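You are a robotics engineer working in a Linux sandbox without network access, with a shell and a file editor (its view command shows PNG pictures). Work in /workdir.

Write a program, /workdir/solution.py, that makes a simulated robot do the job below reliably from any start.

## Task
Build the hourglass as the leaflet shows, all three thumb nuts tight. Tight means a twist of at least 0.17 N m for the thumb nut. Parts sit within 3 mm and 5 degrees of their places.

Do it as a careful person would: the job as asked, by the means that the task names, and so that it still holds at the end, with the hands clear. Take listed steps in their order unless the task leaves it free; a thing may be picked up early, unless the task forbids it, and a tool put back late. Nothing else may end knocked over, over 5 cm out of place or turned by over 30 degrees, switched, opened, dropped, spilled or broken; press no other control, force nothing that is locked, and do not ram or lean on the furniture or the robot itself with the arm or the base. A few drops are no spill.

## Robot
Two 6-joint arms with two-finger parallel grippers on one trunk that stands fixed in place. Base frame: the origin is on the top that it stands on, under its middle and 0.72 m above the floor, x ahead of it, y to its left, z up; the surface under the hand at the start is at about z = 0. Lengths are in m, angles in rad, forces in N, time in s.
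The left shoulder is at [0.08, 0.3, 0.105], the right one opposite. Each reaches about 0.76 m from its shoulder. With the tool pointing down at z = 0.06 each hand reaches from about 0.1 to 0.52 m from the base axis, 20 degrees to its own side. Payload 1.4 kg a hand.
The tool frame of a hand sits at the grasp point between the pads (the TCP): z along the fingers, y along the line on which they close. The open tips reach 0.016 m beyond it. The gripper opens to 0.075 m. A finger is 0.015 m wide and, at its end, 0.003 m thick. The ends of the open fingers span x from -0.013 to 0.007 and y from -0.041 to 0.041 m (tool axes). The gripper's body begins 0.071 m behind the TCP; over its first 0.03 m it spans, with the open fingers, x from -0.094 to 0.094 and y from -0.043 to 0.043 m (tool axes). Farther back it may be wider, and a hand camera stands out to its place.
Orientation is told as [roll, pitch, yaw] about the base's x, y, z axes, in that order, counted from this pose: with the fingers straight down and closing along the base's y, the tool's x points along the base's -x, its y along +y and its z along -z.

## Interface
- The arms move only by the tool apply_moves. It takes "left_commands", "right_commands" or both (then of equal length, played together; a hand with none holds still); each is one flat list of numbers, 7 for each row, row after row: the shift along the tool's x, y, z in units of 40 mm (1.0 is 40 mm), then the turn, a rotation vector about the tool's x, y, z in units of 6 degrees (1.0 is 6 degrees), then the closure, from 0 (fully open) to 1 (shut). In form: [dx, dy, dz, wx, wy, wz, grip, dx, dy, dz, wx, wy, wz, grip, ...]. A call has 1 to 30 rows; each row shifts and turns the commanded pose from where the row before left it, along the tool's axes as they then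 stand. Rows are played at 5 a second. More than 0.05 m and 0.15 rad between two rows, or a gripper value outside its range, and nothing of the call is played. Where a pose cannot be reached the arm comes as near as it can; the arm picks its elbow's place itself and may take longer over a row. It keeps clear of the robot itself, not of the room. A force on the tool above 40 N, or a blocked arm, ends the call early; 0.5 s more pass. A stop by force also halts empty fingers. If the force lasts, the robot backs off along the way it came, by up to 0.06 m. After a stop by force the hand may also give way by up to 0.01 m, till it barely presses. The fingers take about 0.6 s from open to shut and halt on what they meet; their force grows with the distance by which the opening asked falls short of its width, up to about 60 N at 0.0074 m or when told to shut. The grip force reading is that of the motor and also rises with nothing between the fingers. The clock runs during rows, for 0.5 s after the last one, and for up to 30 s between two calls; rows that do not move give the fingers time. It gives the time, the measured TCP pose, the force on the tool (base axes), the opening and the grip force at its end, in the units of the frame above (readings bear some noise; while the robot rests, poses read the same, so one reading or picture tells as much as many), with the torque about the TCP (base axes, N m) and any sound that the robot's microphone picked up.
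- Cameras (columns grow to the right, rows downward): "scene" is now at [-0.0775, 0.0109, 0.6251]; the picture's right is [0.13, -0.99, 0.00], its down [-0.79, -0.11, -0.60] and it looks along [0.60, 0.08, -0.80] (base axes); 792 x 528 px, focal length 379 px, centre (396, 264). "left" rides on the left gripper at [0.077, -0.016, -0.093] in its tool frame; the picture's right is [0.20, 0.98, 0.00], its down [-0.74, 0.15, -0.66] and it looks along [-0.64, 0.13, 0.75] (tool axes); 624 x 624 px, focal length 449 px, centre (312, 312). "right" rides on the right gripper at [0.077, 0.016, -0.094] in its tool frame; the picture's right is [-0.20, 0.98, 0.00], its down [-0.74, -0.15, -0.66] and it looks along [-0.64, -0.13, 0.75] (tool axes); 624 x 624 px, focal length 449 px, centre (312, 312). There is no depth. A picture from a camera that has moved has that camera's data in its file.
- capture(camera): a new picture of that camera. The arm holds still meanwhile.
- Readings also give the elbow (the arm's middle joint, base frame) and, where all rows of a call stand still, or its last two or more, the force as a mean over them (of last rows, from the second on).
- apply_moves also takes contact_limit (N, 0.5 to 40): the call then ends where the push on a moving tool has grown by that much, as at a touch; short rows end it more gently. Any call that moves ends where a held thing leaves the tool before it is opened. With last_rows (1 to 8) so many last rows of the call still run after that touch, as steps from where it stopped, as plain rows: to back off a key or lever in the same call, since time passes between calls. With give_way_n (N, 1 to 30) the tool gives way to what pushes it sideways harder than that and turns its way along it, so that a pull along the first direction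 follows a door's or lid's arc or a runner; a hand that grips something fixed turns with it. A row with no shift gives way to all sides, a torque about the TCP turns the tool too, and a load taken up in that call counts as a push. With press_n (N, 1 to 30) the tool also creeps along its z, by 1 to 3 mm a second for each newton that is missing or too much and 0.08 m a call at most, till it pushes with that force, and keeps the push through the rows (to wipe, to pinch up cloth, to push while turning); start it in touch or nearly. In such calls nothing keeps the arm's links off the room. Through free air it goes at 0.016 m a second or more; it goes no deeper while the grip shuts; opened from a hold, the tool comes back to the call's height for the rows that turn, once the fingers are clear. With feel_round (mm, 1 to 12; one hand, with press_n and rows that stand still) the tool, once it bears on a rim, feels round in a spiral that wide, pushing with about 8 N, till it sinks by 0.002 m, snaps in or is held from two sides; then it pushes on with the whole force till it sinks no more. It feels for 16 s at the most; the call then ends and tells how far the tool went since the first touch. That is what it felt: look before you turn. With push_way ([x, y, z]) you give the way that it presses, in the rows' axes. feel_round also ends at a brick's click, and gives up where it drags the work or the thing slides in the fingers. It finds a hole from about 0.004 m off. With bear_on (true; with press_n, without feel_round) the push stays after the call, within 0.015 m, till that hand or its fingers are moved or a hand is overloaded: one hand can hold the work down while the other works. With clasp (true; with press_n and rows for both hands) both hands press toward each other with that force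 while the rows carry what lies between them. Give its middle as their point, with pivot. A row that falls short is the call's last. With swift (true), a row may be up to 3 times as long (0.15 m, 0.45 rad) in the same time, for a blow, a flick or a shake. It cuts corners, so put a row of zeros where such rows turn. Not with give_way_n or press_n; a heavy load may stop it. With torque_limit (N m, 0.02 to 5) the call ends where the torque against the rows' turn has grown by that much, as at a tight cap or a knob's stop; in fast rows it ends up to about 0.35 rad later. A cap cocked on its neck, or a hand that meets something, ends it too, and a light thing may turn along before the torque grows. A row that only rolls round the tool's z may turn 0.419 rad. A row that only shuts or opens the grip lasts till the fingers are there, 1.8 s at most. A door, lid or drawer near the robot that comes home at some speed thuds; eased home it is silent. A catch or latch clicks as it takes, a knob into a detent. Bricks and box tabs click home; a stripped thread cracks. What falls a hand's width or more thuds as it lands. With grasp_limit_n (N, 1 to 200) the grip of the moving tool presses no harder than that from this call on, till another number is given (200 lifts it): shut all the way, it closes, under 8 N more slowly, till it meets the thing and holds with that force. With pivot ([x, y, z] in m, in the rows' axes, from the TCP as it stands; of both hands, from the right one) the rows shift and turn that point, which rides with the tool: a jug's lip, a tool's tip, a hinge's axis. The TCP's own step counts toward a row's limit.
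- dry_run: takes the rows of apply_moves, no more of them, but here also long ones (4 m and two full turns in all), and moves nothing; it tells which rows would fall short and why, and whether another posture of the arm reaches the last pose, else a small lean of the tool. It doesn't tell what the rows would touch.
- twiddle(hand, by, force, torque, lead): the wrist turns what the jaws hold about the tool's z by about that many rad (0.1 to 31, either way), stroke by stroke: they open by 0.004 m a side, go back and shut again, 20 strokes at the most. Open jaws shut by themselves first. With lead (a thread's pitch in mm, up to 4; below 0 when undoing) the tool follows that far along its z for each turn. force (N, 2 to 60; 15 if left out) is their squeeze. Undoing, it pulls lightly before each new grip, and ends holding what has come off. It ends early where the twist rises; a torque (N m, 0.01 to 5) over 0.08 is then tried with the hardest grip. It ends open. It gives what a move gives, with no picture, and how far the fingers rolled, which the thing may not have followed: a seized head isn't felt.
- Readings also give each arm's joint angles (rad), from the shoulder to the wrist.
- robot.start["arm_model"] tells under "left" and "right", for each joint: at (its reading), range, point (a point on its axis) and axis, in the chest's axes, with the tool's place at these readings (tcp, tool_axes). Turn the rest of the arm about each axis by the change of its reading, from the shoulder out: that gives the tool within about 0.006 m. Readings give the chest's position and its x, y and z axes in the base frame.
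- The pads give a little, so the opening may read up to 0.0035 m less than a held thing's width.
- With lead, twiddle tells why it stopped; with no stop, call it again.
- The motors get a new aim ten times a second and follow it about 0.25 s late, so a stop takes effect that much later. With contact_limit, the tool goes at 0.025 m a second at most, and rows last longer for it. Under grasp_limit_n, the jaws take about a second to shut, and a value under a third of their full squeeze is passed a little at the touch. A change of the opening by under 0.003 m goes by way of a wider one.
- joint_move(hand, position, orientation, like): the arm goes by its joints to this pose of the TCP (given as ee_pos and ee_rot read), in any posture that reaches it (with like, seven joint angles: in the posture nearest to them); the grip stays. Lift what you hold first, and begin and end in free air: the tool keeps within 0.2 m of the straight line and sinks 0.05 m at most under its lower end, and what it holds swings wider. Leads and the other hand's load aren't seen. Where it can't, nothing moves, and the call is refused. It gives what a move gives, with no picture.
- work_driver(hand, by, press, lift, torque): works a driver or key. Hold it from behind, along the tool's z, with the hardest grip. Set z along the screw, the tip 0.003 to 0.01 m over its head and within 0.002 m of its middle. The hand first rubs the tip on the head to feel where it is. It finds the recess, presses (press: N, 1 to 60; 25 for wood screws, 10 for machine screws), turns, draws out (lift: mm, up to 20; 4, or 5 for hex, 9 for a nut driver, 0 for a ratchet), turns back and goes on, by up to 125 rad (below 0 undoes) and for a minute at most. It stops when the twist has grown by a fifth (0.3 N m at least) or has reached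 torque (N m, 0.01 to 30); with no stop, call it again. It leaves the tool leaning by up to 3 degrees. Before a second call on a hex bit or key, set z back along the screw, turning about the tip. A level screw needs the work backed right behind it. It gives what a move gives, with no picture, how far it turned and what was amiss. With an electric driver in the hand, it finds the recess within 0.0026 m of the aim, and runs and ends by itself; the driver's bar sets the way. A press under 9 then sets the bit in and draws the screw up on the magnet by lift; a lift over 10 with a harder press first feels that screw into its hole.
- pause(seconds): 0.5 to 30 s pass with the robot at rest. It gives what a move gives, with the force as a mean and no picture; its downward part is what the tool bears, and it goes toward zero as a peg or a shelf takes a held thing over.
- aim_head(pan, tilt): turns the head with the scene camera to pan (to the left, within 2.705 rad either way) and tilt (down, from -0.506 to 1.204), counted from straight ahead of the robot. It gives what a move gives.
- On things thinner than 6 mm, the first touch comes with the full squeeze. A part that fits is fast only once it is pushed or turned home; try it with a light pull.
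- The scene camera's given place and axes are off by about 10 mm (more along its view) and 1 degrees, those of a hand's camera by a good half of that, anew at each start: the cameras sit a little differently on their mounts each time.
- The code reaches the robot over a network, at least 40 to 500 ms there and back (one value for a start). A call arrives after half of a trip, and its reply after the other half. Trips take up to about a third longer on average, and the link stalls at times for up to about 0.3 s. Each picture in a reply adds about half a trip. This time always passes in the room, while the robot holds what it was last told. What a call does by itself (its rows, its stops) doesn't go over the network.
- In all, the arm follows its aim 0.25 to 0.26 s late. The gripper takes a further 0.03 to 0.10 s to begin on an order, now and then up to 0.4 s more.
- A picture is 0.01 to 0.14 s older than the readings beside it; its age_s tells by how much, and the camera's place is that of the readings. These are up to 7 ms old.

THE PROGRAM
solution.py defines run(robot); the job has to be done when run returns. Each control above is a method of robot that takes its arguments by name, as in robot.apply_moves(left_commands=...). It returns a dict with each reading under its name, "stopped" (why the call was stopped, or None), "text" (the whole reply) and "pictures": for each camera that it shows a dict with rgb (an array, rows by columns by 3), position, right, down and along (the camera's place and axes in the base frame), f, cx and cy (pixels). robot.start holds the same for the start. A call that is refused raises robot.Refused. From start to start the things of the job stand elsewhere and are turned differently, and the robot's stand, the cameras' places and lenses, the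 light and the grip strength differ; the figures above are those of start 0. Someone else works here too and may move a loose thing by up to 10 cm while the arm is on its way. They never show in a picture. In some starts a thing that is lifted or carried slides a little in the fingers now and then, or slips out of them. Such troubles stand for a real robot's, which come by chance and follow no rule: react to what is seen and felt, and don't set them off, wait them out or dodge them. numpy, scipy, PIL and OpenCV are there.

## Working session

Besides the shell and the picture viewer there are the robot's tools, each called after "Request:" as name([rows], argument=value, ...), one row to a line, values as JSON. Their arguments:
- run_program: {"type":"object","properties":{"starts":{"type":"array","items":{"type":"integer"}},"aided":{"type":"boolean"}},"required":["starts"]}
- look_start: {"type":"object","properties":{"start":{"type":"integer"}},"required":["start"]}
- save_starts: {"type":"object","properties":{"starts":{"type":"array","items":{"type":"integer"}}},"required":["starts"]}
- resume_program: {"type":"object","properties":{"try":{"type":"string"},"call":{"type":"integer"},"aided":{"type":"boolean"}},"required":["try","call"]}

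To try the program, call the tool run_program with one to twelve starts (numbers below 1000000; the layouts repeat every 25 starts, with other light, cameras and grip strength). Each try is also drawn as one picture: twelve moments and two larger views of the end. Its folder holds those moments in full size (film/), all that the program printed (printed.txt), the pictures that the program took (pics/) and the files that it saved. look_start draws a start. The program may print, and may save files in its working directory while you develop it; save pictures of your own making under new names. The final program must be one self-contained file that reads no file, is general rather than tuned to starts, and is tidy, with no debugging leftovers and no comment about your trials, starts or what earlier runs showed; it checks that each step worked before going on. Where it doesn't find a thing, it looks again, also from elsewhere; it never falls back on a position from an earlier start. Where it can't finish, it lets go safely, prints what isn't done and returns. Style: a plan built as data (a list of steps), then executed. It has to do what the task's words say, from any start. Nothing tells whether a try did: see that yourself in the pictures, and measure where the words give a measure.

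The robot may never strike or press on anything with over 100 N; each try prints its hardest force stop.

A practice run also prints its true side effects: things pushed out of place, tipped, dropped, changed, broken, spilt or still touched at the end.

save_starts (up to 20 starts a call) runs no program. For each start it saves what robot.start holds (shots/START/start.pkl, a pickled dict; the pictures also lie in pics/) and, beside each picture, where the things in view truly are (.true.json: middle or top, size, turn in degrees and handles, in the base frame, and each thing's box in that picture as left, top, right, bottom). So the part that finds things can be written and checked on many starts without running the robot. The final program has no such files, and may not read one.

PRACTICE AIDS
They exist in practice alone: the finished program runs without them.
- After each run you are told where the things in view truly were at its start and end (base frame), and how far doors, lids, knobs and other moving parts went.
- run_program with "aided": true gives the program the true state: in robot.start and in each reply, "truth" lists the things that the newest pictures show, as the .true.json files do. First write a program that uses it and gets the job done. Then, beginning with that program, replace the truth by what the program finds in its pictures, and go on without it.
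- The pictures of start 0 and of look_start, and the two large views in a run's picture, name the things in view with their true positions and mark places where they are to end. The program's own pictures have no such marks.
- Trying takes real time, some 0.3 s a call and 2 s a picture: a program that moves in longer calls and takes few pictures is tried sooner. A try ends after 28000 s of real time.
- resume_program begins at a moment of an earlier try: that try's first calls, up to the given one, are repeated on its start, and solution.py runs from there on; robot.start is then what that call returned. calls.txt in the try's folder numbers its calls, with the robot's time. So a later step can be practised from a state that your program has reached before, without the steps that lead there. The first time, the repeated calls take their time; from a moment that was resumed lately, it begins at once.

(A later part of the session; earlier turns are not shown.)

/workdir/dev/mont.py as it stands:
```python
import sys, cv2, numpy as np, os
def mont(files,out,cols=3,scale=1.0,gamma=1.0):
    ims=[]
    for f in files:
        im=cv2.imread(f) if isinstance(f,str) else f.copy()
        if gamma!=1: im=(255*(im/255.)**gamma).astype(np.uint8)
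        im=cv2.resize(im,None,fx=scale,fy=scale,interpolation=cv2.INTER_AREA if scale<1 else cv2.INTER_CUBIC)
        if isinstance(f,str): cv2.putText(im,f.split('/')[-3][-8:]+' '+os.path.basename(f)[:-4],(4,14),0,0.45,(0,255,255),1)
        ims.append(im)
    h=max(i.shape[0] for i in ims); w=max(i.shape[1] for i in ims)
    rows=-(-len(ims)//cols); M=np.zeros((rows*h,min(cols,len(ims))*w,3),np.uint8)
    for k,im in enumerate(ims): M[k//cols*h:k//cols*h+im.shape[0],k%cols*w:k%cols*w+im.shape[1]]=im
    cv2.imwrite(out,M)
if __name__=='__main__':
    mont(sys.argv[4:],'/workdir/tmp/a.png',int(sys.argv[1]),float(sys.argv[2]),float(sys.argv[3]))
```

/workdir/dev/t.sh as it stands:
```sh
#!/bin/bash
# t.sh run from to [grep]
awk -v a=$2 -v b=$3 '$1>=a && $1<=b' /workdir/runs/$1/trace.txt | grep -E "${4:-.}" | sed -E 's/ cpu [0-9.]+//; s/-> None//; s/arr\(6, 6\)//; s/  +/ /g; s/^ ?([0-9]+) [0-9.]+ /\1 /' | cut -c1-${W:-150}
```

Request:
run_program(starts=[50,51,55,59,60,61,63,65,66,68,71,74], aided=true)

```text
start 50: the program ran to its end; ended at 2746 s after 1895 calls; force stops 0; side effects: none; picture: runs/017_start50/film.png
truly, at the start (base frame, m): marble foot middle [0.356, 0.19, 0.092], turned -112.0 degrees; glass bulb middle [0.593, 0.213, 0.076], turned 16.0 degrees; cork ring middle [0.158, 0.25, 0.006], turned -25.0 degrees; cork ring middle [0.549, 0.163, 0.006], turned -129.0 degrees; marble top middle [0.286, -0.039, 0.006], turned -135.0 degrees; brass collar middle [0.131, 0.069, 0.013], turned 111.0 degrees; walnut column middle [0.61, 0.405, 0.067], turned -151.0 degrees; brass collar middle [0.256, 0.12, 0.013], turned 30.0 degrees; walnut column middle [0.557, 0.375, 0.067], turned -151.0 degrees; brass collar middle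 [0.249, 0.055, 0.013], turned 42.0 degrees; walnut column middle [0.505, 0.346, 0.067], turned -151.0 degrees; thumb nut middle [0.183, 0.127, 0.009], turned -101.0 degrees; thumb nut middle [0.502, 0.099, 0.009], turned -64.0 degrees; thumb nut middle [0.386, 0.025, 0.009], turned -85.0 degrees; parts board middle [0.577, 0.341, 0.012], turned -151.0 degrees; leaflet middle [0.553, -0.04, 0.133], turned -135.0 degrees
truly, at the end (base frame, m): marble foot middle [0.356, 0.19, 0.092], turned -114.0 degrees; glass bulb middle [0.358, 0.189, 0.09], turned 2.0 degrees; cork ring middle [0.357, 0.189, 0.161], turned 172.0 degrees; marble top middle [0.356, 0.189, 0.167], turned -114.0 degrees; brass collar middle [0.351, 0.24, 0.031], turned -175.0 degrees; walnut column middle [0.315, 0.16, 0.102], turned -177.0 degrees; brass collar middle [0.315, 0.159, 0.03], turned 33.0 degrees; walnut column middle [0.352, 0.24, 0.102], turned 102.0 degrees; brass collar middle [0.402, 0.169, 0.03], turned 89.0 degrees; thumb nut middle [0.351, 0.24, 0.182], turned -10.0 degrees; thumb nut middle [0.403, 0.169, 0.182], turned -12.0 degrees; thumb nut middle [0.315, 0.16, 0.182], turned -82.0 degrees; leaflet middle [0.553, -0.04, 0.133], turned -135.0 degrees
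The hourglass is built.
step 17 calls 1895 t 2746 cpu 271 retries 2

start 51: the program ran to its end; ended at 2935 s after 1928 calls; force stops 0; side effects: none; picture: runs/017_start51/film.png
truly, at the start (base frame, m): marble foot middle [0.412, 0.139, 0.092], turned 120.0 degrees; glass bulb middle [0.538, 0.43, 0.076], turned 76.0 degrees; cork ring middle [0.443, 0.397, 0.006], turned 58.0 degrees; cork ring middle [0.214, 0.429, 0.006], turned 154.0 degrees; marble top middle [0.195, -0.092, 0.006], turned -69.0 degrees; brass collar middle [0.216, 0.261, 0.013], turned 86.0 degrees; walnut column middle [0.574, 0.337, 0.067], turned -138.0 degrees; brass collar middle [0.335, 0.322, 0.013], turned 37.0 degrees; walnut column middle [0.529, 0.297, 0.067], turned -138.0 degrees; brass collar middle [0.36, -0.044, 0.013], turned -47.0 degrees; walnut column middle [0.485, 0.257, 0.067], turned -138.0 degrees; thumb nut middle [0.293, 0.364, 0.009], turned -102.0 degrees; thumb nut middle [0.278, 0.17, 0.009], turned 81.0 degrees; thumb nut middle [0.085, 0.151, 0.009], turned 111.0 degrees; leaflet middle [0.54, -0.042, 0.133], turned -135.0 degrees
truly, at the end (base frame, m): marble foot middle [0.414, 0.139, 0.092], turned 123.0 degrees; glass bulb middle [0.414, 0.139, 0.09], turned 86.0 degrees; cork ring middle [0.414, 0.139, 0.161], turned 102.0 degrees; marble top middle [0.414, 0.14, 0.167], turned 3.0 degrees; brass collar middle [0.46, 0.117, 0.031], turned 7.0 degrees; brass collar middle [0.412, 0.19, 0.03], turned 30.0 degrees; walnut column middle [0.371, 0.111, 0.102], turned -143.0 degrees; brass collar middle [0.372, 0.112, 0.03], turned 15.0 degrees; walnut column middle [0.412, 0.19, 0.102], turned 170.0 degrees; thumb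 nut middle [0.412, 0.19, 0.182], turned 136.0 degrees; thumb nut middle [0.372, 0.112, 0.182], turned 15.0 degrees; thumb nut middle [0.46, 0.116, 0.182], turned 57.0 degrees; leaflet middle [0.54, -0.042, 0.133], turned -135.0 degrees
The hourglass is built.
step 17 calls 1928 t 2935 cpu 291 retries 3

start 55: the program ran to its end; ended at 1834 s after 1174 calls; force stops 2, the hardest at 40 N; side effects: none; picture: runs/017_start55/film.png
truly, at the start (base frame, m): marble foot middle [0.421, 0.176, 0.092], turned -9.0 degrees; glass bulb middle [0.568, 0.122, 0.076], turned -41.0 degrees; cork ring middle [0.294, 0.383, 0.006], turned -26.0 degrees; cork ring middle [0.348, 0.311, 0.006], turned 122.0 degrees; marble top middle [0.33, -0.067, 0.006], turned -135.0 degrees; brass collar middle [0.282, 0.242, 0.013], turned -142.0 degrees; walnut column middle [0.646, 0.41, 0.067], turned -153.0 degrees; brass collar middle [0.206, 0.027, 0.013], turned -142.0 degrees; walnut column middle [0.592, 0.383, 0.067], turned -153.0 degrees; brass collar middle [0.193, 0.244, 0.013], turned 169.0 degrees; walnut column middle [0.539, 0.355, 0.067], turned -153.0 degrees; thumb nut middle [0.297, 0.072, 0.009], turned 94.0 degrees; thumb nut middle [0.19, -0.114, 0.009], turned -87.0 degrees; thumb nut middle [0.197, 0.097, 0.009], turned -94.0 degrees; parts board middle [0.61, 0.347, 0.012], turned -153.0 degrees; leaflet middle [0.602, -0.059, 0.133], turned -135.0 degrees
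truly, at the end (base frame, m): marble foot middle [0.424, 0.114, 0.092], turned 2.0 degrees; glass bulb middle [0.285, 0.101, 0.027], turned 119.0 degrees; cork ring middle [0.382, -0.251, 0.02], turned 140.0 degrees; cork ring middle [0.423, 0.114, 0.019], turned -78.0 degrees; marble top middle [0.33, -0.067, 0.006], turned -135.0 degrees; brass collar middle [0.381, 0.087, 0.031], turned -58.0 degrees; walnut column middle [0.423, -0.054, 0.008], turned -22.0 degrees; brass collar middle [0.422, 0.164, 0.031], turned -103.0 degrees; walnut column middle [0.417, 0.073, 0.026], turned -51.0 degrees; brass collar middle [0.469, 0.09, 0.031], turned -110.0 degrees; walnut column middle [0.422, 0.165, 0.102], turned 146.0 degrees; thumb nut middle [0.297, 0.072, 0.009], turned 94.0 degrees; thumb nut middle [0.19, -0.114, 0.009], turned -87.0 degrees; thumb nut middle [0.197, 0.097, 0.009], turned -94.0 degrees
Stopped: the left arm was stopped: stopped in row 2 (left hand): the force on the tool passed its limit at 40 N (the readings are from after the stop); the comm
step 10 calls 1174 t 1834 cpu 258 retries 9

start 59: the program ran to its end; ended at 2986 s after 1827 calls; force stops 0; side effects: none; picture: runs/017_start59/film.png
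truly, at the start (base frame, m): marble foot middle [0.422, 0.226, 0.092], turned 145.0 degrees; glass bulb middle [0.634, 0.259, 0.084], turned 55.0 degrees; cork ring middle [0.459, 0.47, 0.006], turned 51.0 degrees; cork ring middle [0.496, 0.056, 0.006], turned -128.0 degrees; marble top middle [0.356, -0.023, 0.006], turned -147.0 degrees; brass collar middle [0.295, 0.326, 0.013], turned -59.0 degrees; walnut column middle [0.635, 0.425, 0.067], turned -124.0 degrees; brass collar middle [0.227, -0.06, 0.013], turned -100.0 degrees; walnut column middle [0.602, 0.375, 0.067], turned -124.0 degrees; brass collar middle [0.47, 0.104, 0.013], turned 23.0 degrees; walnut column middle [0.568, 0.325, 0.067], turned -124.0 degrees; thumb nut middle [0.201, 0.024, 0.009], turned 150.0 degrees; thumb nut middle [0.436, 0.371, 0.009], turned 16.0 degrees; thumb nut middle [0.208, 0.287, 0.009], turned -162.0 degrees; leaflet middle [0.645, -0.026, 0.133], turned -134.0 degrees
truly, at the end (base frame, m): marble foot middle [0.423, 0.225, 0.092], turned 140.0 degrees; glass bulb middle [0.422, 0.225, 0.09], turned 14.0 degrees; cork ring middle [0.422, 0.225, 0.019], turned 9.0 degrees; cork ring middle [0.423, 0.225, 0.161], turned -136.0 degrees; marble top middle [0.422, 0.225, 0.167], turned -100.0 degrees; brass collar middle [0.39, 0.187, 0.03], turned 53.0 degrees; walnut column middle [0.389, 0.186, 0.102], turned -126.0 degrees; brass collar middle [0.406, 0.272, 0.03], turned -36.0 degrees; walnut column middle [0.405, 0.273, 0.102], turned -162.0 degrees; thumb nut middle [0.39, 0.186, 0.182], turned -133.0 degrees; thumb nut middle [0.406, 0.273, 0.182], turned -46.0 degrees; thumb nut middle [0.473, 0.216, 0.182], turned 67.0 degrees
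The hourglass is built.
step 17 calls 1827 t 2986 cpu 243 retries 1

start 60: the program ran to its end; ended at 3382 s after 3034 calls; force stops 0; side effects: hg column0 is still touched; picture: runs/017_start60/film.png
truly, at the start (base frame, m): marble foot middle [0.386, 0.1, 0.092], turned 152.0 degrees; glass bulb middle [0.61, 0.173, 0.076], turned -81.0 degrees; cork ring middle [0.234, 0.238, 0.006], turned -50.0 degrees; cork ring middle [0.476, 0.45, 0.006], turned 105.0 degrees; marble top middle [0.315, -0.219, 0.006], turned 131.0 degrees; brass collar middle [0.423, 0.292, 0.013], turned -21.0 degrees; walnut column middle [0.543, 0.298, 0.067], turned -133.0 degrees; brass collar middle [0.188, 0.203, 0.013], turned 175.0 degrees; walnut column middle [0.502, 0.254, 0.067], turned -133.0 degrees; brass collar middle [0.206, -0.023, 0.013], turned -64.0 degrees; walnut column middle [0.462, 0.21, 0.067], turned -133.0 degrees; thumb nut middle [0.091, -0.027, 0.009], turned -112.0 degrees; thumb nut middle [0.36, -0.047, 0.009], turned -132.0 degrees; thumb nut middle [0.19, 0.07, 0.009], turned -113.0 degrees; parts board middle [0.532, 0.227, 0.012], turned -133.0 degrees; leaflet middle [0.629, -0.03, 0.133], turned -135.0 degrees
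truly, at the end (base frame, m): marble foot middle [0.387, 0.1, 0.092], turned 152.0 degrees; glass bulb middle [0.389, 0.101, 0.09], turned -126.0 degrees; cork ring middle [0.389, 0.101, 0.161], turned -7.0 degrees; cork ring middle [0.388, 0.1, 0.019], turned 129.0 degrees; marble top middle [0.315, -0.219, 0.006], turned 131.0 degrees; walnut column middle [0.104, 0.575, 0.301], turned 10.0 degrees; brass collar middle [0.363, 0.055, 0.031], turned 165.0 degrees; walnut column middle [0.36, 0.144, 0.102], turned 2.0 degrees; brass collar middle [0.361, 0.144, 0.031], turned -5.0 degrees; walnut column middle [0.438, 0.102, 0.102], turned 160.0 degrees; thumb nut middle [0.091, -0.027, 0.009], turned -112.0 degrees; thumb nut middle [0.36, -0.047, 0.009], turned -132.0 degrees; thumb nut middle [0.19, 0.07, 0.009], turned -113.0 degrees
Stopped: the walnut column doesn't go on. Not done: put a column on rod 3; put the marble top on; screw a thumb nut onto rod 1; screw a thumb nut onto rod 2; sc
step 10 calls 3034 t 3382 cpu 559 retries 7

start 61: the program ran to its end; ended at 2106 s after 1653 calls; force stops 0; side effects: none; picture: runs/017_start61/film.png
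truly, at the start (base frame, m): marble foot middle [0.449, 0.129, 0.092], turned 140.0 degrees; glass bulb middle [0.554, 0.388, 0.027], turned -69.0 degrees; cork ring middle [0.426, 0.325, 0.006], turned -139.0 degrees; cork ring middle [0.242, 0.13, 0.006], turned 61.0 degrees; marble top middle [0.344, -0.008, 0.006], turned -138.0 degrees; brass collar middle [0.505, 0.028, 0.013], turned -170.0 degrees; walnut column middle [0.589, 0.349, 0.067], turned -107.0 degrees; brass collar middle [0.235, 0.22, 0.013], turned 56.0 degrees; walnut column middle [0.572, 0.291, 0.067], turned -107.0 degrees; brass collar middle [0.139, 0.078, 0.013], turned -108.0 degrees; walnut column middle [0.554, 0.234, 0.067], turned -107.0 degrees; thumb nut middle [0.19, 0.058, 0.009], turned -49.0 degrees; thumb nut middle [0.367, 0.214, 0.009], turned 118.0 degrees; thumb nut middle [0.149, 0.006, 0.009], turned 79.0 degrees; parts board middle [0.61, 0.28, 0.012], turned -107.0 degrees; leaflet middle [0.64, -0.027, 0.133], turned -135.0 degrees
truly, at the end (base frame, m): marble foot middle [0.447, 0.114, 0.092], turned 162.0 degrees; glass bulb middle [0.447, 0.115, 0.09], turned -160.0 degrees; cork ring middle [0.446, 0.114, 0.019], turned -13.0 degrees; cork ring middle [0.447, 0.115, 0.161], turned 40.0 degrees; marble top middle [0.344, -0.008, 0.006], turned -138.0 degrees; brass collar middle [0.496, 0.124, 0.031], turned 172.0 degrees; walnut column middle [0.413, 0.152, 0.102], turned -69.0 degrees; brass collar middle [0.413, 0.151, 0.031], turned 112.0 degrees; walnut column middle [0.421, 0.091, 0.077], turned -56.0 degrees; brass collar middle [0.431, 0.065, 0.031], turned -171.0 degrees; walnut column middle [0.424, 0.377, 0.059], turned -146.0 degrees; thumb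 nut middle [0.19, 0.058, 0.009], turned -49.0 degrees; thumb nut middle [0.367, 0.214, 0.009], turned 118.0 degrees; thumb nut middle [0.149, 0.006, 0.009], turned 79.0 degrees
Stopped: the foot is not where it had been seen. Not done: put a column on rod 3; put the marble top on; screw a thumb nut onto rod 1; screw a thumb nut onto ro
step 10 calls 1653 t 2106 cpu 364 retries 12

start 63: the program ran to its end; ended at 2507 s after 1609 calls; force stops 0; side effects: none; picture: runs/017_start63/film.png
truly, at the start (base frame, m): marble foot middle [0.348, 0.149, 0.092], turned -117.0 degrees; glass bulb middle [0.617, 0.271, 0.084], turned 143.0 degrees; cork ring middle [0.42, 0.313, 0.006], turned 92.0 degrees; cork ring middle [0.365, 0.435, 0.006], turned -32.0 degrees; marble top middle [0.256, -0.062, 0.006], turned -144.0 degrees; brass collar middle [0.403, 0.381, 0.013], turned -165.0 degrees; walnut column middle [0.572, 0.339, 0.067], turned -136.0 degrees; brass collar middle [0.318, 0.347, 0.013], turned -60.0 degrees; walnut column middle [0.529, 0.297, 0.067], turned -136.0 degrees; brass collar middle [0.133, 0.199, 0.013], turned -167.0 degrees; walnut column middle [0.486, 0.256, 0.067], turned -136.0 degrees; thumb nut middle [0.501, 0.113, 0.009], turned 153.0 degrees; thumb nut middle [0.444, 0.059, 0.009], turned -100.0 degrees; thumb nut middle [0.218, 0.192, 0.009], turned -111.0 degrees; leaflet middle [0.556, -0.04, 0.133], turned -135.0 degrees
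truly, at the end (base frame, m): marble foot middle [0.348, 0.149, 0.092], turned -117.0 degrees; glass bulb middle [0.35, 0.149, 0.09], turned 118.0 degrees; cork ring middle [0.35, 0.149, 0.161], turned 66.0 degrees; marble top middle [0.349, 0.149, 0.167], turned -117.0 degrees; brass collar middle [0.346, 0.2, 0.031], turned 171.0 degrees; brass collar middle [0.306, 0.121, 0.03], turned -9.0 degrees; walnut column middle [0.306, 0.121, 0.102], turned -157.0 degrees; brass collar middle [0.394, 0.127, 0.03], turned -174.0 degrees; walnut column middle [0.346, 0.2, 0.102], turned 170.0 degrees; thumb nut middle [0.345, 0.2, 0.182], turned 170.0 degrees; thumb nut middle [0.305, 0.121, 0.182], turned 151.0 degrees; thumb nut middle [0.394, 0.126, 0.182], turned -177.0 degrees; leaflet middle [0.556, -0.04, 0.133], turned -135.0 degrees
The hourglass is built.
step 17 calls 1609 t 2507 cpu 268 retries 3

start 65: the program ran to its end; ended at 2110 s after 1595 calls; force stops 0; side effects: none; picture: runs/017_start65/film.png
truly, at the start (base frame, m): marble foot middle [0.466, 0.151, 0.092], turned -56.0 degrees; glass bulb middle [0.567, 0.348, 0.084], turned -31.0 degrees; cork ring middle [0.212, 0.176, 0.006], turned -16.0 degrees; cork ring middle [0.38, 0.245, 0.006], turned -110.0 degrees; marble top middle [0.349, 0.006, 0.006], turned -140.0 degrees; brass collar middle [0.309, 0.125, 0.013], turned 160.0 degrees; walnut column middle [0.55, 0.479, 0.067], turned -116.0 degrees; brass collar middle [0.215, 0.075, 0.013], turned -24.0 degrees; walnut column middle [0.524, 0.425, 0.067], turned -116.0 degrees; brass collar middle [0.353, -0.15, 0.013], turned 116.0 degrees; walnut column middle [0.497, 0.371, 0.067], turned -116.0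 degrees; thumb nut middle [0.271, -0.127, 0.009], turned -172.0 degrees; thumb nut middle [0.248, 0.125, 0.009], turned 38.0 degrees; thumb nut middle [0.32, 0.183, 0.009], turned 52.0 degrees; leaflet middle [0.589, -0.041, 0.133], turned -136.0 degrees; parts board middle [0.559, 0.408, 0.012], turned -116.0 degrees
truly, at the end (base frame, m): marble foot middle [0.478, 0.165, 0.092], turned -72.0 degrees; glass bulb middle [0.477, 0.164, 0.09], turned -76.0 degrees; cork ring middle [0.476, 0.165, 0.161], turned 73.0 degrees; cork ring middle [0.478, 0.164, 0.019], turned -12.0 degrees; marble top middle [0.349, 0.006, 0.006], turned -140.0 degrees; brass collar middle [0.44, 0.198, 0.031], turned 64.0 degrees; walnut column middle [0.44, 0.198, 0.102], turned 113.0 degrees; brass collar middle [0.526, 0.18, 0.031], turned 15.0 degrees; walnut column middle [0.358, 0.182, 0.008], turned -58.0 degrees; brass collar middle [0.467, 0.115, 0.031], turned 124.0 degrees; walnut column middle [0.526, 0.18, 0.102], turned 104.0 degrees; thumb nut middle [0.271, -0.127, 0.009], turned -172.0 degrees; thumb nut middle [0.248, 0.125, 0.009], turned 38.0 degrees; thumb nut middle [0.32, 0.183, 0.009], turned 52.0 degrees; leaflet middle [0.589, -0.041, 0.133], turned -136.0 degrees; parts board middle [0.562, 0.407, 0.012], turned -116.0 degrees
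, line 74, in g
    r=f(*a,**k); return r
  File "hg.py", line 2358, in pick_up
    self.take(mover, pick.part, pick.grip, pick.approach)
    ~~~~~~~~~^^^^^^^^^^^^^^^^^^^^^^^^^^^^^^^^^^^^^^^^^^^^
  File "/workdir/dev/harness.py", line 74, in g
    r=f(*a,**k); return r
  File "hg.py", line 2376, in take
    way = shift(z=np.linspace(height + 20 * MM, 0, 4)) @ part.pose @ tool
                                                         ^^^^^^^^^
  File "hg.py", line 856, in pose
    return self.parent.pose @ self.local
           ~~~~~~~~~~~~~~~~~^~~~~~~~~~~~
ValueError: matmul: Input operand 1 does not have enough dimensions (has 0, gufunc core with signature (n?,k),(k,m?)->(n?,m?) requires 1)

step 10 calls 1595 t 2110 cpu 297 retries 6

start 66: the program ran to its end; ended at 2908 s after 1940 calls; force stops 0; side effects: none; picture: runs/017_start66/film.png
truly, at the start (base frame, m): marble foot middle [0.407, 0.127, 0.092], turned -129.0 degrees; glass bulb middle [0.594, 0.41, 0.076], turned -29.0 degrees; cork ring middle [0.341, 0.3, 0.006], turned -17.0 degrees; cork ring middle [0.454, 0.333, 0.006], turned 159.0 degrees; marble top middle [0.273, -0.118, 0.006], turned -139.0 degrees; brass collar middle [0.276, 0.022, 0.013], turned -157.0 degrees; walnut column middle [0.579, 0.294, 0.067], turned -134.0 degrees; brass collar middle [0.114, 0.0, 0.013], turned -178.0 degrees; walnut column middle [0.537, 0.251, 0.067], turned -134.0 degrees; brass collar middle [0.272, 0.145, 0.013], turned -179.0 degrees; walnut column middle [0.496, 0.208, 0.067], turned -134.0 degrees; thumb nut middle [0.336, 0.032, 0.009], turned 118.0 degrees; thumb nut middle [0.24, 0.237, 0.009], turned -126.0 degrees; thumb nut middle [0.193, 0.04, 0.009], turned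 -118.0 degrees; parts board middle [0.566, 0.223, 0.012], turned -134.0 degrees; leaflet middle [0.563, -0.098, 0.133], turned -134.0 degrees
truly, at the end (base frame, m): marble foot middle [0.398, 0.121, 0.092], turned -140.0 degrees; glass bulb middle [0.4, 0.121, 0.09], turned -35.0 degrees; cork ring middle [0.399, 0.121, 0.161], turned 141.0 degrees; marble top middle [0.398, 0.121, 0.167], turned -140.0 degrees; brass collar middle [0.348, 0.112, 0.03], turned -131.0 degrees; walnut column middle [0.431, 0.083, 0.102], turned 165.0 degrees; brass collar middle [0.416, 0.169, 0.03], turned -128.0 degrees; walnut column middle [0.348, 0.112, 0.102], turned -147.0 degrees; brass collar middle [0.432, 0.082, 0.03], turned 121.0 degrees; walnut column middle [0.416, 0.169, 0.102], turned 173.0 degrees; thumb nut middle [0.431, 0.082, 0.182], turned 17.0 degrees; thumb nut middle [0.348, 0.112, 0.182], turned -105.0 degrees; thumb nut middle [0.416, 0.169, 0.182], turned -42.0 degrees
The hourglass is built.
step 17 calls 1940 t 2908 cpu 300 retries 4

start 68: the program ran to its end; ended at 3695 s after 2764 calls; force stops 0; side effects: none; picture: runs/017_start68/film.png
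truly, at the start (base frame, m): marble foot middle [0.443, 0.118, 0.092], turned 50.0 degrees; glass bulb middle [0.409, 0.268, 0.076], turned -153.0 degrees; cork ring middle [0.419, 0.374, 0.006], turned -127.0 degrees; cork ring middle [0.575, 0.391, 0.006], turned -27.0 degrees; marble top middle [0.359, -0.025, 0.006], turned -131.0 degrees; brass collar middle [0.363, 0.207, 0.013], turned 5.0 degrees; walnut column middle [0.628, 0.333, 0.067], turned -125.0 degrees; brass collar middle [0.294, 0.114, 0.013], turned 108.0 degrees; walnut column middle [0.594, 0.284, 0.067], turned -125.0 degrees; brass collar middle [0.274, 0.07, 0.013], turned -58.0 degrees; walnut column middle [0.56, 0.235, 0.067], turned -125.0 degrees; thumb nut middle [0.309, -0.138, 0.009], turned 105.0 degrees; thumb nut middle [0.326, 0.153, 0.009], turned 55.0 degrees; thumb nut middle [0.198, 0.027, 0.009], turned -103.0 degrees; parts board middle [0.627, 0.261, 0.012], turned -125.0 degrees; leaflet middle [0.586, -0.073, 0.133], turned -135.0 degrees
truly, at the end (base frame, m): marble foot middle [0.442, 0.121, 0.092], turned 43.0 degrees; glass bulb middle [0.442, 0.12, 0.09], turned 174.0 degrees; cork ring middle [0.442, 0.12, 0.161], turned -153.0 degrees; cork ring middle [0.442, 0.121, 0.019], turned -27.0 degrees; marble top middle [0.442, 0.12, 0.167], turned -78.0 degrees; brass collar middle [0.491, 0.132, 0.03], turned 47.0 degrees; walnut column middle [0.427, 0.071, 0.102], turned -127.0 degrees; brass collar middle [0.428, 0.072, 0.03], turned 79.0 degrees; walnut column middle [0.407, 0.157, 0.102], turned 138.0 degrees; brass collar middle [0.407, 0.158, 0.03], turned -21.0 degrees; walnut column middle [0.492, 0.132, 0.102], turned -127.0 degrees; thumb nut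 middle [0.407, 0.158, 0.182], turned 112.0 degrees; thumb nut middle [0.491, 0.132, 0.182], turned -1.0 degrees; thumb nut middle [0.427, 0.072, 0.182], turned -53.0 degrees
The hourglass is built.
step 17 calls 2764 t 3695 cpu 402 retries 4

start 71: the program ran to its end; ended at 3682 s after 2681 calls; force stops 0; side effects: none; picture: runs/017_start71/film.png
truly, at the start (base frame, m): marble foot middle [0.415, 0.225, 0.092], turned 37.0 degrees; glass bulb middle [0.594, 0.212, 0.076], turned 46.0 degrees; cork ring middle [0.168, 0.256, 0.006], turned 22.0 degrees; cork ring middle [0.4, 0.385, 0.006], turned 87.0 degrees; marble top middle [0.288, 0.004, 0.006], turned -159.0 degrees; brass collar middle [0.229, 0.276, 0.013], turned 142.0 degrees; walnut column middle [0.617, 0.457, 0.067], turned -133.0 degrees; brass collar middle [0.266, 0.195, 0.013], turned 54.0 degrees; walnut column middle [0.576, 0.414, 0.067], turned -133.0 degrees; brass collar middle [0.477, 0.327, 0.013], turned -134.0 degrees; walnut column middle [0.535, 0.37, 0.067], turned -133.0 degrees; thumb nut middle [0.133, -0.013, 0.009], turned -131.0 degrees; thumb nut middle [0.353, 0.134, 0.009], turned -36.0 degrees; thumb nut middle [0.294, 0.386, 0.009], turned -7.0 degrees; parts board middle [0.605, 0.386, 0.012], turned -133.0 degrees; leaflet middle [0.588, 0.003, 0.133], turned -135.0 degrees
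truly, at the end (base frame, m): marble foot middle [0.412, 0.227, 0.092], turned 33.0 degrees; glass bulb middle [0.41, 0.226, 0.09], turned -19.0 degrees; cork ring middle [0.411, 0.226, 0.161], turned -146.0 degrees; marble top middle [0.411, 0.227, 0.167], turned -87.0 degrees; brass collar middle [0.389, 0.181, 0.03], turned -122.0 degrees; walnut column middle [0.388, 0.182, 0.102], turned -125.0 degrees; brass collar middle [0.463, 0.23, 0.031], turned 53.0 degrees; walnut column middle [0.385, 0.27, 0.102], turned 123.0 degrees; brass collar middle [0.385, 0.27, 0.03], turned 179.0 degrees; thumb nut middle [0.385, 0.27, 0.182], turned -58.0 degrees; thumb nut middle [0.389, 0.182, 0.182], turned -99.0 degrees; thumb nut middle [0.463, 0.229, 0.182], turned -20.0 degrees
The hourglass is built.
step 17 calls 2681 t 3682 cpu 377 retries 4

start 74: the program ran to its end; ended at 3234 s after 2595 calls; force stops 0; side effects: none; picture: runs/017_start74/film.png
truly, at the start (base frame, m): marble foot middle [0.371, 0.014, 0.092], turned 42.0 degrees; glass bulb middle [0.384, 0.296, 0.076], turned 108.0 degrees; cork ring middle [0.51, 0.388, 0.006], turned -51.0 degrees; cork ring middle [0.268, 0.252, 0.006], turned 52.0 degrees; marble top middle [0.127, -0.141, 0.006], turned -105.0 degrees; brass collar middle [0.39, 0.148, 0.013], turned -97.0 degrees; walnut column middle [0.593, 0.298, 0.067], turned -131.0 degrees; brass collar middle [0.26, -0.016, 0.013], turned -71.0 degrees; walnut column middle [0.554, 0.253, 0.067], turned -131.0 degrees; brass collar middle [0.225, 0.074, 0.013], turned 106.0 degrees; walnut column middle [0.514, 0.207, 0.067], turned -131.0 degrees; thumb nut middle [0.451, 0.133, 0.009], turned 10.0 degrees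; thumb nut middle [0.3, 0.104, 0.009], turned 63.0 degrees; thumb nut middle [0.333, -0.197, 0.009], turned 11.0 degrees; parts board middle [0.584, 0.226, 0.012], turned -131.0 degrees; leaflet middle [0.569, -0.068, 0.133], turned -138.0 degrees
truly, at the end (base frame, m): marble foot middle [0.371, 0.014, 0.092], turned 42.0 degrees; glass bulb middle [0.37, 0.015, 0.09], turned 49.0 degrees; cork ring middle [0.37, 0.014, 0.161], turned -99.0 degrees; marble top middle [0.127, -0.141, 0.006], turned -105.0 degrees; brass collar middle [0.411, 0.425, 0.013], turned -27.0 degrees; walnut column middle [0.593, 0.298, 0.067], turned -131.0 degrees; brass collar middle [0.336, 0.052, 0.031], turned -93.0 degrees; walnut column middle [0.554, 0.253, 0.067], turned -131.0 degrees; brass collar middle [0.42, 0.025, 0.031], turned 16.0 degrees; walnut column middle [0.514, 0.207, 0.067], turned -131.0 degrees; thumb nut middle [0.451, 0.133, 0.009], turned 10.0 degrees; thumb nut middle [0.3, 0.104, 0.009], turned 63.0 degrees; thumb nut middle [0.333, -0.197, 0.009], turned 11.0 degrees; leaflet middle [0.569, -0.068, 0.133], turned -138.0 degrees
Stopped: the brass collar doesn't go on. Not done: put a collar on rod 3; put a column on rod 1; put a column on rod 2; put a column on rod 3; put the marble to
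step 7 calls 2595 t 3234 cpu 282 retries 6
```

```bash
cd /workdir; cp -r src tmp/src_017; for s in 50 51 55 59 60 61 63 65 66 68 71 74; do echo "== $s"; grep -E "PRINT|STOPPED|TEXT|REFUSED" runs/017_start$s/trace.txt | grep -v "torque" | sed -E 's/ +/ /g' | cut -c1-110 | head -24; done
```

```text
== 50
 461 642.4 TEXT heard: thud
 483 674.8 STOPPED apply_moves stopped in row 12 (left hand): the held thing left the tool; the commanded pose
 483 674.8 TEXT heard: thud
 484 675.6 PRINT the left arm was stopped: stopped in row 12 (left hand): the held thing left the tool; the co
 652 878.8 PRINT the hand can't go straight on from here; trying again
1508 2142.8 STOPPED apply_moves stopped in row 30 (left hand): the held thing left the tool; the commanded pos
1820 2629.4 STOPPED apply_moves stopped in row 17 (left hand): the held thing left the tool; the commanded pos
1893 2739.5 PRINT The hourglass is built.
== 51
 420 599.0 TEXT heard: thud
 866 1141.1 PRINT no marble top can be taken as it lies; trying again
1146 1600.3 STOPPED apply_moves stopped in row 21 (left hand): the held thing left the tool; the commanded pos
1458 2103.2 TEXT left hand would fall short: row 5 (row 5: the arm would meet the robot's body; short by 0.004
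1458 2103.2 PRINT the left arm can't go the way that was planned; trying again
1469 2115.5 TEXT left hand would fall short: row 3, 4 (row 3: the arm would meet the robot's body; short by 0.
1469 2115.5 PRINT the left arm can't go the way that was planned; trying again
1926 2928.2 PRINT The hourglass is built.
== 55
 181 342.1 PRINT the brass collar was not where it had been seen; trying again
 323 566.7 TEXT heard: thud
 718 1111.2 STOPPED apply_moves stopped in row 10 (left hand): the force on the tool passed its limit at 40 N 
 719 1112.3 PRINT the left arm was stopped: stopped in row 10 (left hand): the force on the tool passed its li
 766 1196.9 PRINT the walnut column has not stayed in its place; trying again
1025 1556.8 TEXT heard: thud
1027 1559.3 TEXT heard: thud
1091 1665.6 TEXT heard: thud
1110 1711.8 PRINT the walnut column has not stayed in its place; trying again
1117 1732.4 PRINT the walnut column lies otherwise than it seemed; trying again
1122 1740.4 PRINT the walnut column lies otherwise than it seemed; trying again
1127 1747.0 PRINT the walnut column lies otherwise than it seemed; trying again
1132 1754.8 PRINT the walnut column lies otherwise than it seemed; trying again
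1157 1797.4 PRINT the walnut column lies otherwise than it seemed; trying again
1167 1816.5 STOPPED apply_moves stopped in row 2 (left hand): the force on the tool passed its limit at 40 N (
1168 1817.5 PRINT Stopped: the left arm was stopped: stopped in row 2 (left hand): the force on the tool passe
== 59
 331 512.9 TEXT heard: thud
 710 1029.0 PRINT no marble top can be taken as it lies; trying again
1034 1605.6 STOPPED apply_moves stopped in row 5 (left hand): the held thing left the tool; the commanded pose
1825 2978.8 PRINT The hourglass is built.
== 60
 282 395.0 PRINT the brass collar was not where it had been seen; trying again
 411 531.6 TEXT heard: thud
1032 1247.8 PRINT the hand can't go straight on from here; trying again
1218 1439.7 PRINT the hand can't go straight on from here; trying again
1609 1854.1 PRINT the walnut column doesn't go on; trying again
1943 2202.1 PRINT the walnut column doesn't go on; trying again
2285 2558.1 PRINT the walnut column doesn't go on; trying again
2671 2968.7 PRINT the walnut column doesn't go on; trying again
3030 3374.1 PRINT Stopped: the walnut column doesn't go on. Not done: put a column on rod 3; put the marble to
== 61
 102 232.1 PRINT the glass bulb was not where it had been seen; trying again
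 479 658.8 PRINT the glass bulb doesn't sit right; trying again
 996 1242.0 TEXT right hand out of reach, approached as far as the arm can: row 1 (row 1: the arm can't take t
 997 1242.8 PRINT the right arm was stopped: out of reach; trying again
1052 1323.3 PRINT the brass collar was not where it had been seen; trying again
1120 1402.7 TEXT heard: thud
1394 1739.8 PRINT the walnut column doesn't sit right; trying again
1477 1864.9 PRINT the walnut column doesn't sit right; trying again
1584 2012.9 PRINT the foot is not where it had been seen; trying again
1591 2020.8 PRINT the foot is not where it had been seen; trying again
1598 2029.9 PRINT the foot is not where it had been seen; trying again
1605 2037.9 PRINT the foot is not where it had been seen; trying again
1612 2046.7 PRINT the foot is not where it had been seen; trying again
1619 2054.7 PRINT the foot is not where it had been seen; trying again
1626 2062.7 PRINT Stopped: the foot is not where it had been seen. Not done: put a column on rod 3; put the ma
== 63
 440 593.2 TEXT left hand would fall short: row 1 (row 1: the arm would meet the robot's body; short by 0.014 
 440 593.2 PRINT the left arm can't go the way that was planned; trying again
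 446 600.7 TEXT left hand would fall short: row 4, 5 (row 4: the arm would meet the robot's body; short by 0.0
 446 600.7 PRINT the left arm can't go the way that was planned; trying again
1020 1474.8 PRINT the thumb nut doesn't come to a stop; trying again
1607 2500.1 PRINT The hourglass is built.
== 65
 163 253.2 PRINT the glass bulb doesn't sit right; trying again
 303 446.8 TEXT heard: thud
 462 638.4 TEXT heard: thud
1055 1340.3 PRINT the walnut column doesn't sit right; trying again
1123 1450.9 PRINT the walnut column doesn't sit right; trying again
1203 1580.6 PRINT the walnut column has not stayed in its place; trying again
1270 1694.5 PRINT the walnut column doesn't sit right; trying again
1586 2090.2 PRINT no walnut column can be taken as it lies; trying again
== 66
 385 558.0 TEXT heard: thud
 864 1098.6 PRINT the marble top doesn't go on; trying again
 873 1111.8 PRINT the hand can't go straight on from here; trying again
 945 1204.5 PRINT no marble top can be taken as it lies; trying again
1822 2694.0 PRINT the thumb nut doesn't come to a stop; trying again
1938 2899.7 PRINT The hourglass is built.
== 68
 236 345.4 TEXT heard: thud
1054 1287.9 PRINT the walnut column doesn't go on; trying again
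1395 1645.2 PRINT the walnut column doesn't go on; trying again
1732 2029.8 PRINT no marble top can be taken as it lies; trying again
2086 2614.0 TEXT left hand out of reach, approached as far as the arm can: row 1 (row 1: the arm can't take th
2087 2614.8 PRINT the left arm was stopped: out of reach; trying again
2762 3687.9 PRINT The hourglass is built.
== 71
 231 337.9 PRINT there is no free way for the arm; trying again
 363 501.6 TEXT heard: thud
1095 1378.4 PRINT the walnut column doesn't go on; trying again
1497 1825.6 PRINT the marble top doesn't go on; trying again
1645 1989.2 PRINT no marble top can be taken as it lies; trying again
2679 3674.4 PRINT The hourglass is built.
== 74
 225 380.4 TEXT heard: thud
 552 798.7 PRINT the brass collar doesn't go on; trying again
 918 1239.1 PRINT the brass collar doesn't go on; trying again
1240 1619.2 PRINT the brass collar doesn't go on; trying again
1607 2054.8 PRINT the brass collar doesn't go on; trying again
1912 2420.8 PRINT the brass collar doesn't go on; trying again
2197 2756.8 PRINT the brass collar doesn't go on; trying again
2579 3203.5 PRINT Stopped: the brass collar doesn't go on. Not done: put a collar on rod 3; put a column on ro
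```

```bash
cd /workdir; grep -n "=== step" runs/017_start74/trace.txt | head -12 | cut -c1-80; W=170 dev/t.sh 017_start74 226 330 | head -90
```

```text
1:   0    0.0 === step 0 lift the hands clear
8:   4   13.4 === step 1 find the parts
40:  32   72.6 === step 2 lay a cork ring in the foot's recess
103:  89  165.0 === step 3 stand the bulb in the ring
147: 144  250.6 === step 4 put the other cork ring on the bulb
189: 190  319.1 === step 5 put a collar on rod 1
234: 233  393.7 === step 6 put a collar on rod 2
271: 272  455.6 === step 7 put a collar on rod 3
404: 552  798.7 === step 7 put a collar on rod 3
548: 921 1244.9 === step 7 put a collar on rod 3
684:1243 1624.9 === step 7 put a collar on rod 3
819:1607 2054.8 === step 7 put a collar on rod 3
227 withdraw calls 2
227 locate collar collar
228 look left foot(6,-19,-1) leaf(6,-29,0) bulb(7,-19,-0) ring(7,-19,-0)
228 view left [0.427 0.004 0.029] 0.2 collar [[0.384 0.171 0.222]]
232 travel [-0.309 0.431 1.292 1.231 0.529 -1.931] None calls 4
233 look left foot(6,-19,-1) bulb(7,-19,0) coll(7,-21,-0) nut(9,-16,0) coll(12,-19,-1) ring(7,-19,-0)
233 === step 6 put a collar on rod 2
233 pick_up collar
233 choose_pick World [collar,collar] collar False -> <3.9 left [265. -31. 12.] tilt 42> calls 0
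233 take left collar Grip <0.8 >
234 open_to 0.04 calls 1
238 travel [-1.176 0.091 1.97 0.533 -0.515 -0.68 ] 0.04 calls 5
239 look left foot(6,-19,-1) leaf(6,-29,0) bulb(7,-19,-0) coll(5,-14,-1) nut(11,-21,0)
241 glide P[259.3 -28.5 49. ] 0.022 calls 2
241 settle P[259.3 -28.5 47.5] [ 0.259 -0.028 0.047] -> True calls 0
242 look left foot(6,-19,-1) leaf(6,-29,0) bulb(7,-19,-0) coll(5,-14,-1) nut(11,-21,0)
243 glide P[259.3 -28.5 31. ] 0.007 calls 1
243 settle P[259.3 -28.5 29.5] [ 0.259 -0.028 0.029] -> True calls 0
244 look left coll(5,-14,-1)
245 settle P[259.2 -28.4 29.5] [ 0.259 -0.028 0.029] -> True calls 1
246 shut 20 calls 1 gap 20.2
248 glide P[259.9 -28.3 69. ] 0.011 calls 2
249 look left foot(6,-19,-1) leaf(6,-28,0) bulb(7,-19,-0) coll(6,-15,0) nut(11,-21,0) ring(6,-19,0)
249 bring left collar
251 travel [-0.764 -0.021 1.562 0.882 -0.045 -0.058] calls 2
252 look left foot(6,-19,-1) leaf(6,-28,0) bulb(7,-19,-0) coll(10,-19,-0 t2/1) ring(7,-19,-0)
254 glide arr(2, 4, 4) 0.011 calls 2
254 enter left collar 5.76
254 line_up left collar 5.76 [0. 0.]
255 look left foot(6,-19,-1) bulb(7,-19,-0) coll(7,-21,-1) ring(7,-19,-0) coll(10,-19,-0)
262 settle P[337.2 39.9 216.6] [0.343 0.035 0.188] -> False calls 7
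263 look left foot(6,-19,-1) bulb(7,-19,-0) coll(7,-21,-1) ring(7,-19,0) coll(11,-19,0)
264 dip [0. 0.] 0.006 0.003985 [ 0.005 0.015 0.012 -0.013 -0.007 -0.012]
265 dip [0. 0.] 0.01 0.009328 [ 0.005 0.021 0.01 -0.014 -0.007 -0.014]
266 look left foot(6,-19,-1) bulb(7,-19,-0) coll(7,-21,-1) ring(7,-19,0) coll(11,-19,-0 t2/3)
266 is_on [ 3.262 -2.372 156.728] 9.272
266 note_threaded collar collar
268 glide arr(1, 4, 4) 0.011 calls 2
268 release left collar
269 open_to 0.0316 calls 1
271 withdraw calls 2
271 locate collar collar
272 look left foot(6,-19,-1) leaf(6,-28,0) bulb(7,-19,-0) coll(7,-21,-1) coll(8,-18,-1) nut(11,-21,0) coll(12,-19,-1) ring(7,-19,0)
272 === step 7 put a collar on rod 3
272 pick_up collar
272 choose_pick World [collar] collar False -> <5.7 left [402. 129. 12.] tilt 34> calls 0
272 take left collar Grip <0.4 >
273 open_to 0.04 calls 1
275 travel [-0.34 0.163 1.828 0.744 0.447 0.788] 0.04 calls 3
276 look left foot(6,-19,-1) leaf(6,-27,0) bulb(7,-19,-0) coll(7,-21,-1) nut(9,-16,0) coll(8,-17,-0) nut(11,-21,0) coll(12,-19,-1)
278 glide P[400.1 133.2 49.6] 0.022 calls 2
278 settle P[400.1 133.2 48.1] [0.4 0.133 0.048] -> True calls 0
279 look left foot(6,-19,-1) coll(7,-21,-1) coll(8,-17,-0) nut(11,-21,0) coll(12,-19,-1)
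280 glide P[400.1 133.2 31.6] 0.007 calls 1
280 settle P[400.1 133.2 30.1] [0.4 0.133 0.03 ] -> True calls 0
281 look left coll(12,-19,-1)
282 settle P[400.1 133.1 30.1] [0.4 0.133 0.03 ] -> True calls 1
283 shut 20 calls 1 gap 19.6
285 glide P[400.1 133.6 67.3] 0.011 calls 2
286 look left foot(6,-19,-1) bulb(7,-19,-0) nut(9,-16,0) coll(8,-17,-0) nut(11,-21,0) coll(12,-20,-0)
286 bring left collar
288 travel [-0.938 0.527 0.792 1.313 -0.312 -0.513] calls 2
289 look left foot(6,-19,-1) leaf(6,-28,0) bulb(7,-19,-0) coll(6,-19,0) ring(7,-19,0)
291 glide arr(2, 4, 4) 0.011 calls 2
291 enter left collar 0.6981
291 line_up left collar 0.6981 [0. 0.]
292 look left foot(6,-19,-1) bulb(7,-19,0) ring(7,-19,0) coll(6,-18,1)
299 settle P[354.2 -51. 215.3] [ 0.359 -0.053 0.187] -> False calls 7
300 look left foot(6,-19,-1) bulb(7,-19,0) ring(7,-19,0) coll(6,-18,1)
301 settle P[354.3 -51. 215.3] [ 0.359 -0.053 0.187] -> True calls 1
302 look left foot(6,-19,-1) bulb(7,-19,0) ring(7,-19,0) coll(6,-18,0)
303 dip [0. 0.] 0.006 -0.001838 [ 0.006 0.035 -0.011 0.001 -0.011 -0.011]
304 line_up left collar 0.6981 [0.001 0. ]
305 look left foot(6,-19,-1) bulb(7,-19,0) ring(7,-19,0) coll(6,-18,1)
312 settle P[355.2 -51.2 215.2] [ 0.36 -0.053 0.187] -> False calls 7
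313 look left foot(6,-19,-1) bulb(7,-19,0) ring(7,-19,0) coll(6,-19,1 t4/4)
315 glide P[355.2 -51.1 217.2] 0.007 calls 2
317 settle P[355.2 -51.1 215.2] [ 0.36 -0.053 0.187] -> True calls 2
318 look left foot(6,-19,-1) bulb(7,-20,0) ring(7,-19,0) coll(7,-19,1)
325 settle P[355.2 -51.4 215.3] [ 0.36 -0.053 0.187] -> False calls 7
326 look left foot(6,-19,-1) bulb(7,-20,0) ring(7,-19,0) coll(7,-19,1)
327 dip [0.001 0. ] 0.006 -0.0009928 [ 0.007 0.038 -0.031 0.016 0.008 -0.008]
328 line_up left collar 0.6981 [-0.001 0. ]
329 look left foot(6,-19,-1) bulb(7,-20,0) ring(7,-19,0) coll(7,-18,0)
```

```bash
cd /workdir; cat dev/rd.py dev/st.py dev/zoom.py dev/tr.py| head -120
```

```text
"""readings: rd.py run from to name"""
import sys; sys.path.insert(0,'/workdir/dev')
import numpy as np
from tr import replies
np.set_printoptions(precision=1,suppress=True,linewidth=200)
for n,name,kw,r in replies(sys.argv[1]):
    if int(sys.argv[2])<=n<=int(sys.argv[3]) and 'left_ee_pos' in r:
        s='right' if 'right_commands' in kw else 'left'; p=np.array(r[s+'_ee_pos'])
        T=[t for t in r.get('truth',[]) if sys.argv[4] in t['name']]; T=sorted(T,key=lambda t:np.linalg.norm(np.array(t['centre'])-p))[:1]
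        print(n,len(kw.get(s+'_commands',[]))//7,p*1000,np.degrees(r[s+'_ee_rot']),'F',np.array(r[s+'_wrist_force']),'T',np.array(r[s+'_ft_torque'])*10,'gap %.1f'%(r[s+'_finger_gap']*1000),*[(np.array(t['centre'])*1000,t['yaw'],t['tilt']) for t in T], 'STOP' if r['stopped'] else '')
import sys, glob; sys.path.insert(0,'/workdir/dev')
import harness, numpy as np, cv2
from tr import replies
hg=harness.load(path=None)
def state(run,n,take=False):
    """world before look n, with its picture taken in but nothing observed"""
    w,eye,shot,things=harness.undump(hg,f'/workdir/runs/{run}/st/{n:04d}.pkl'); shot['rgb']=cv2.imread(f'/workdir/runs/{run}/st/{n:04d}.png')[:,:,::-1].copy()
    if take: w.take_in(eye,shot,things)
    else:
        o=w.observe; w.observe=lambda *a:None; w.take_in(eye,shot,things); del w.observe
    return w
def truth(run,n):
    T=[]
    for k,name,kw,r in replies(run):
        if k>n: break
        T=r.get('truth',T)
    return T
"""python3 dev/zoom.py run:n:shapeName ... -> tmp/a.png (raw and overlay crops about the held or named thing)"""
import sys; sys.path.insert(0,'/workdir/dev')
from st import *; from hg import *
from mont import mont
def crop(run,n,name,S=420):
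    w=state(run,n,True); raw=cv2.imread(f'/workdir/runs/{run}/st/{n:04d}.png')
    ts=[t for t in w.found() if name in t.shape.name]; t=min(ts,key=lambda t:norm(t.middle-w.arms['left' if w.eye=='scene' else w.eye].pose[:3,3]))
    P=w.picture.project(w.matcher(t.shape,t).outline(t.pose_in(w.camera))[0]); c=(P.min(0)+P.max(0))/2; h=max(np.ptp(P,axis=0))*.6+6; s=S/2/h
    M=np.array([[s,0,S/2-s*c[0]],[0,s,S/2-s*c[1]]]); im=cv2.warpAffine(raw,M,(S,S),flags=cv2.INTER_CUBIC); im=(255*(im/255.)**.7).astype(np.uint8); ov=im.copy()
    for q in P@M[:,:2].T+M[:,2]: cv2.circle(ov,tuple(int(x*8) for x in q),10,(0,255,0) if w.sees(t) else (0,0,255),-1,cv2.LINE_AA,3)
    return im,ov
if __name__=='__main__':
    L=[crop(a.split(':')[0],int(a.split(':')[1]),a.split(':')[2]) for a in sys.argv[1:]]
    mont([l[0] for l in L]+[l[1] for l in L],'/workdir/tmp/a.png',len(L))
"""truth of things by name over calls: python3 dev/tr.py run name from to"""
import sys,pickle
def replies(run):
    f=open(f'/workdir/runs/{run}/replies.pkl','rb')
    while True:
        try: yield pickle.load(f)
        except EOFError: return
if __name__=='__main__':
    last=None
    for n,name,kw,r in replies(sys.argv[1]):
        if int(sys.argv[3])<=n<=int(sys.argv[4]):
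            s=[(t['name'][-4:],t['centre'],t['yaw'],t['tilt']) for t in r.get('truth',[]) if any(k in t['name'] for k in sys.argv[2].split(','))]
            if s!=last: print(n,name,*s)
            last=s
```

```bash
cd /workdir; W=170 dev/t.sh 017_start74 303 552 'dip|is_on|look' | awk '/dip/{print prev; print} {prev=$0}' | head -40; cat dev/mont.py; python3 dev/mont.py 3 0.75 0.8 runs/017_start74/ov/0302.jpg runs/017_start74/st/0302.png runs/017_start74/ov/0263.jpg
```

```text
303 dip [0. 0.] 0.006 -0.001838 [ 0.006 0.035 -0.011 0.001 -0.011 -0.011]
326 look left foot(6,-19,-1) bulb(7,-20,0) ring(7,-19,0) coll(7,-19,1)
327 dip [0.001 0. ] 0.006 -0.0009928 [ 0.007 0.038 -0.031 0.016 0.008 -0.008]
336 look left foot(6,-20,-1) bulb(7,-20,0) ring(7,-19,0) coll(7,-19,1 t2/2)
337 dip [-0.001 0. ] 0.006 -0.001425 [ 0.007 0.04 -0.011 0.013 0.015 -0.007]
348 look left foot(7,-20,-1) bulb(7,-20,0) ring(8,-20,1) coll(7,-19,0 t2/2)
349 dip [0.002 0. ] 0.006 -0.0003036 [ 0.006 0.033 -0.028 0.004 0.009 -0.012]
383 look left foot(7,-20,-1) bulb(7,-20,0) ring(8,-20,1) coll(7,-19,0 t3/3)
384 dip [-0.002 0. ] 0.006 -0.001806 [ 0.005 0.026 -0.001 -0.001 0.01 -0.005]
416 look left foot(7,-20,-1) bulb(8,-20,0) ring(8,-20,1) coll(7,-19,1)
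417 dip [0.001 0.001] 0.006 -0.001342 [ 0.005 0.035 -0.02 0.014 0.013 0.013]
433 look left foot(7,-20,-1) bulb(8,-20,0) ring(8,-20,1) coll(7,-20,0)
434 dip [ 0.001 -0.001] 0.006 -0.0009392 [ 0.004 0.034 -0.028 0.008 0.01 0.013]
439 look left foot(7,-20,-1) bulb(8,-20,0) ring(8,-20,1) coll(6,-18,1 t2/2)
440 dip [-0.001 0.001] 0.006 -0.001284 [ 0.004 0.029 -0.015 0.018 0.011 -0.009]
448 look left foot(7,-20,-1) bulb(8,-20,0) ring(8,-20,1) coll(7,-19,0 t2/2)
449 dip [-0.001 -0.001] 0.006 -0.001296 [ 0.005 0.029 -0.023 -0.005 0.01 0.012]
477 look left foot(7,-20,-1) bulb(8,-20,0) ring(8,-20,1) coll(7,-20,0 t1/2)
478 dip [0.003 0. ] 0.006 -0.004078 [ 0.004 0.042 -0.033 0.01 -0.006 -0.005]
504 look left foot(7,-20,-1) bulb(8,-20,0) ring(8,-20,1) coll(8,-20,0 t3/3)
505 dip [-0.003 0. ] 0.006 -0.001688 [ 0.004 0.033 -0.027 -0.001 0.01 0.016]
515 look left foot(7,-20,-1) bulb(8,-20,0) ring(8,-20,1) coll(8,-20,1 t2/2)
516 dip [0.002 0.001] 0.006 -0.0005194 [ 0.003 0.034 -0.02 0.012 -0.008 -0.006]
550 look left foot(7,-21,-1) bulb(8,-21,0) ring(8,-20,1) coll(8,-20,1 t2/3)
551 dip [ 0.002 -0.001] 0.006 -0.0009185 [ 0.004 0.025 -0.004 -0.001 -0.001 0.011]
import sys, cv2, numpy as np, os
def mont(files,out,cols=3,scale=1.0,gamma=1.0):
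    ims=[]
    for f in files:
        im=cv2.imread(f) if isinstance(f,str) else f.copy()
        if gamma!=1: im=(255*(im/255.)**gamma).astype(np.uint8)
        im=cv2.resize(im,None,fx=scale,fy=scale,interpolation=cv2.INTER_AREA if scale<1 else cv2.INTER_CUBIC)
        if isinstance(f,str): cv2.putText(im,f.split('/')[-3][-8:]+' '+os.path.basename(f)[:-4],(4,14),0,0.45,(0,255,255),1)
        ims.append(im)
    h=max(i.shape[0] for i in ims); w=max(i.shape[1] for i in ims)
    rows=-(-len(ims)//cols); M=np.zeros((rows*h,min(cols,len(ims))*w,3),np.uint8)
    for k,im in enumerate(ims): M[k//cols*h:k//cols*h+im.shape[0],k%cols*w:k%cols*w+im.shape[1]]=im
    cv2.imwrite(out,M)
if __name__=='__main__':
    mont(sys.argv[4:],'/workdir/tmp/a.png',int(sys.argv[1]),float(sys.argv[2]),float(sys.argv[3]))
```

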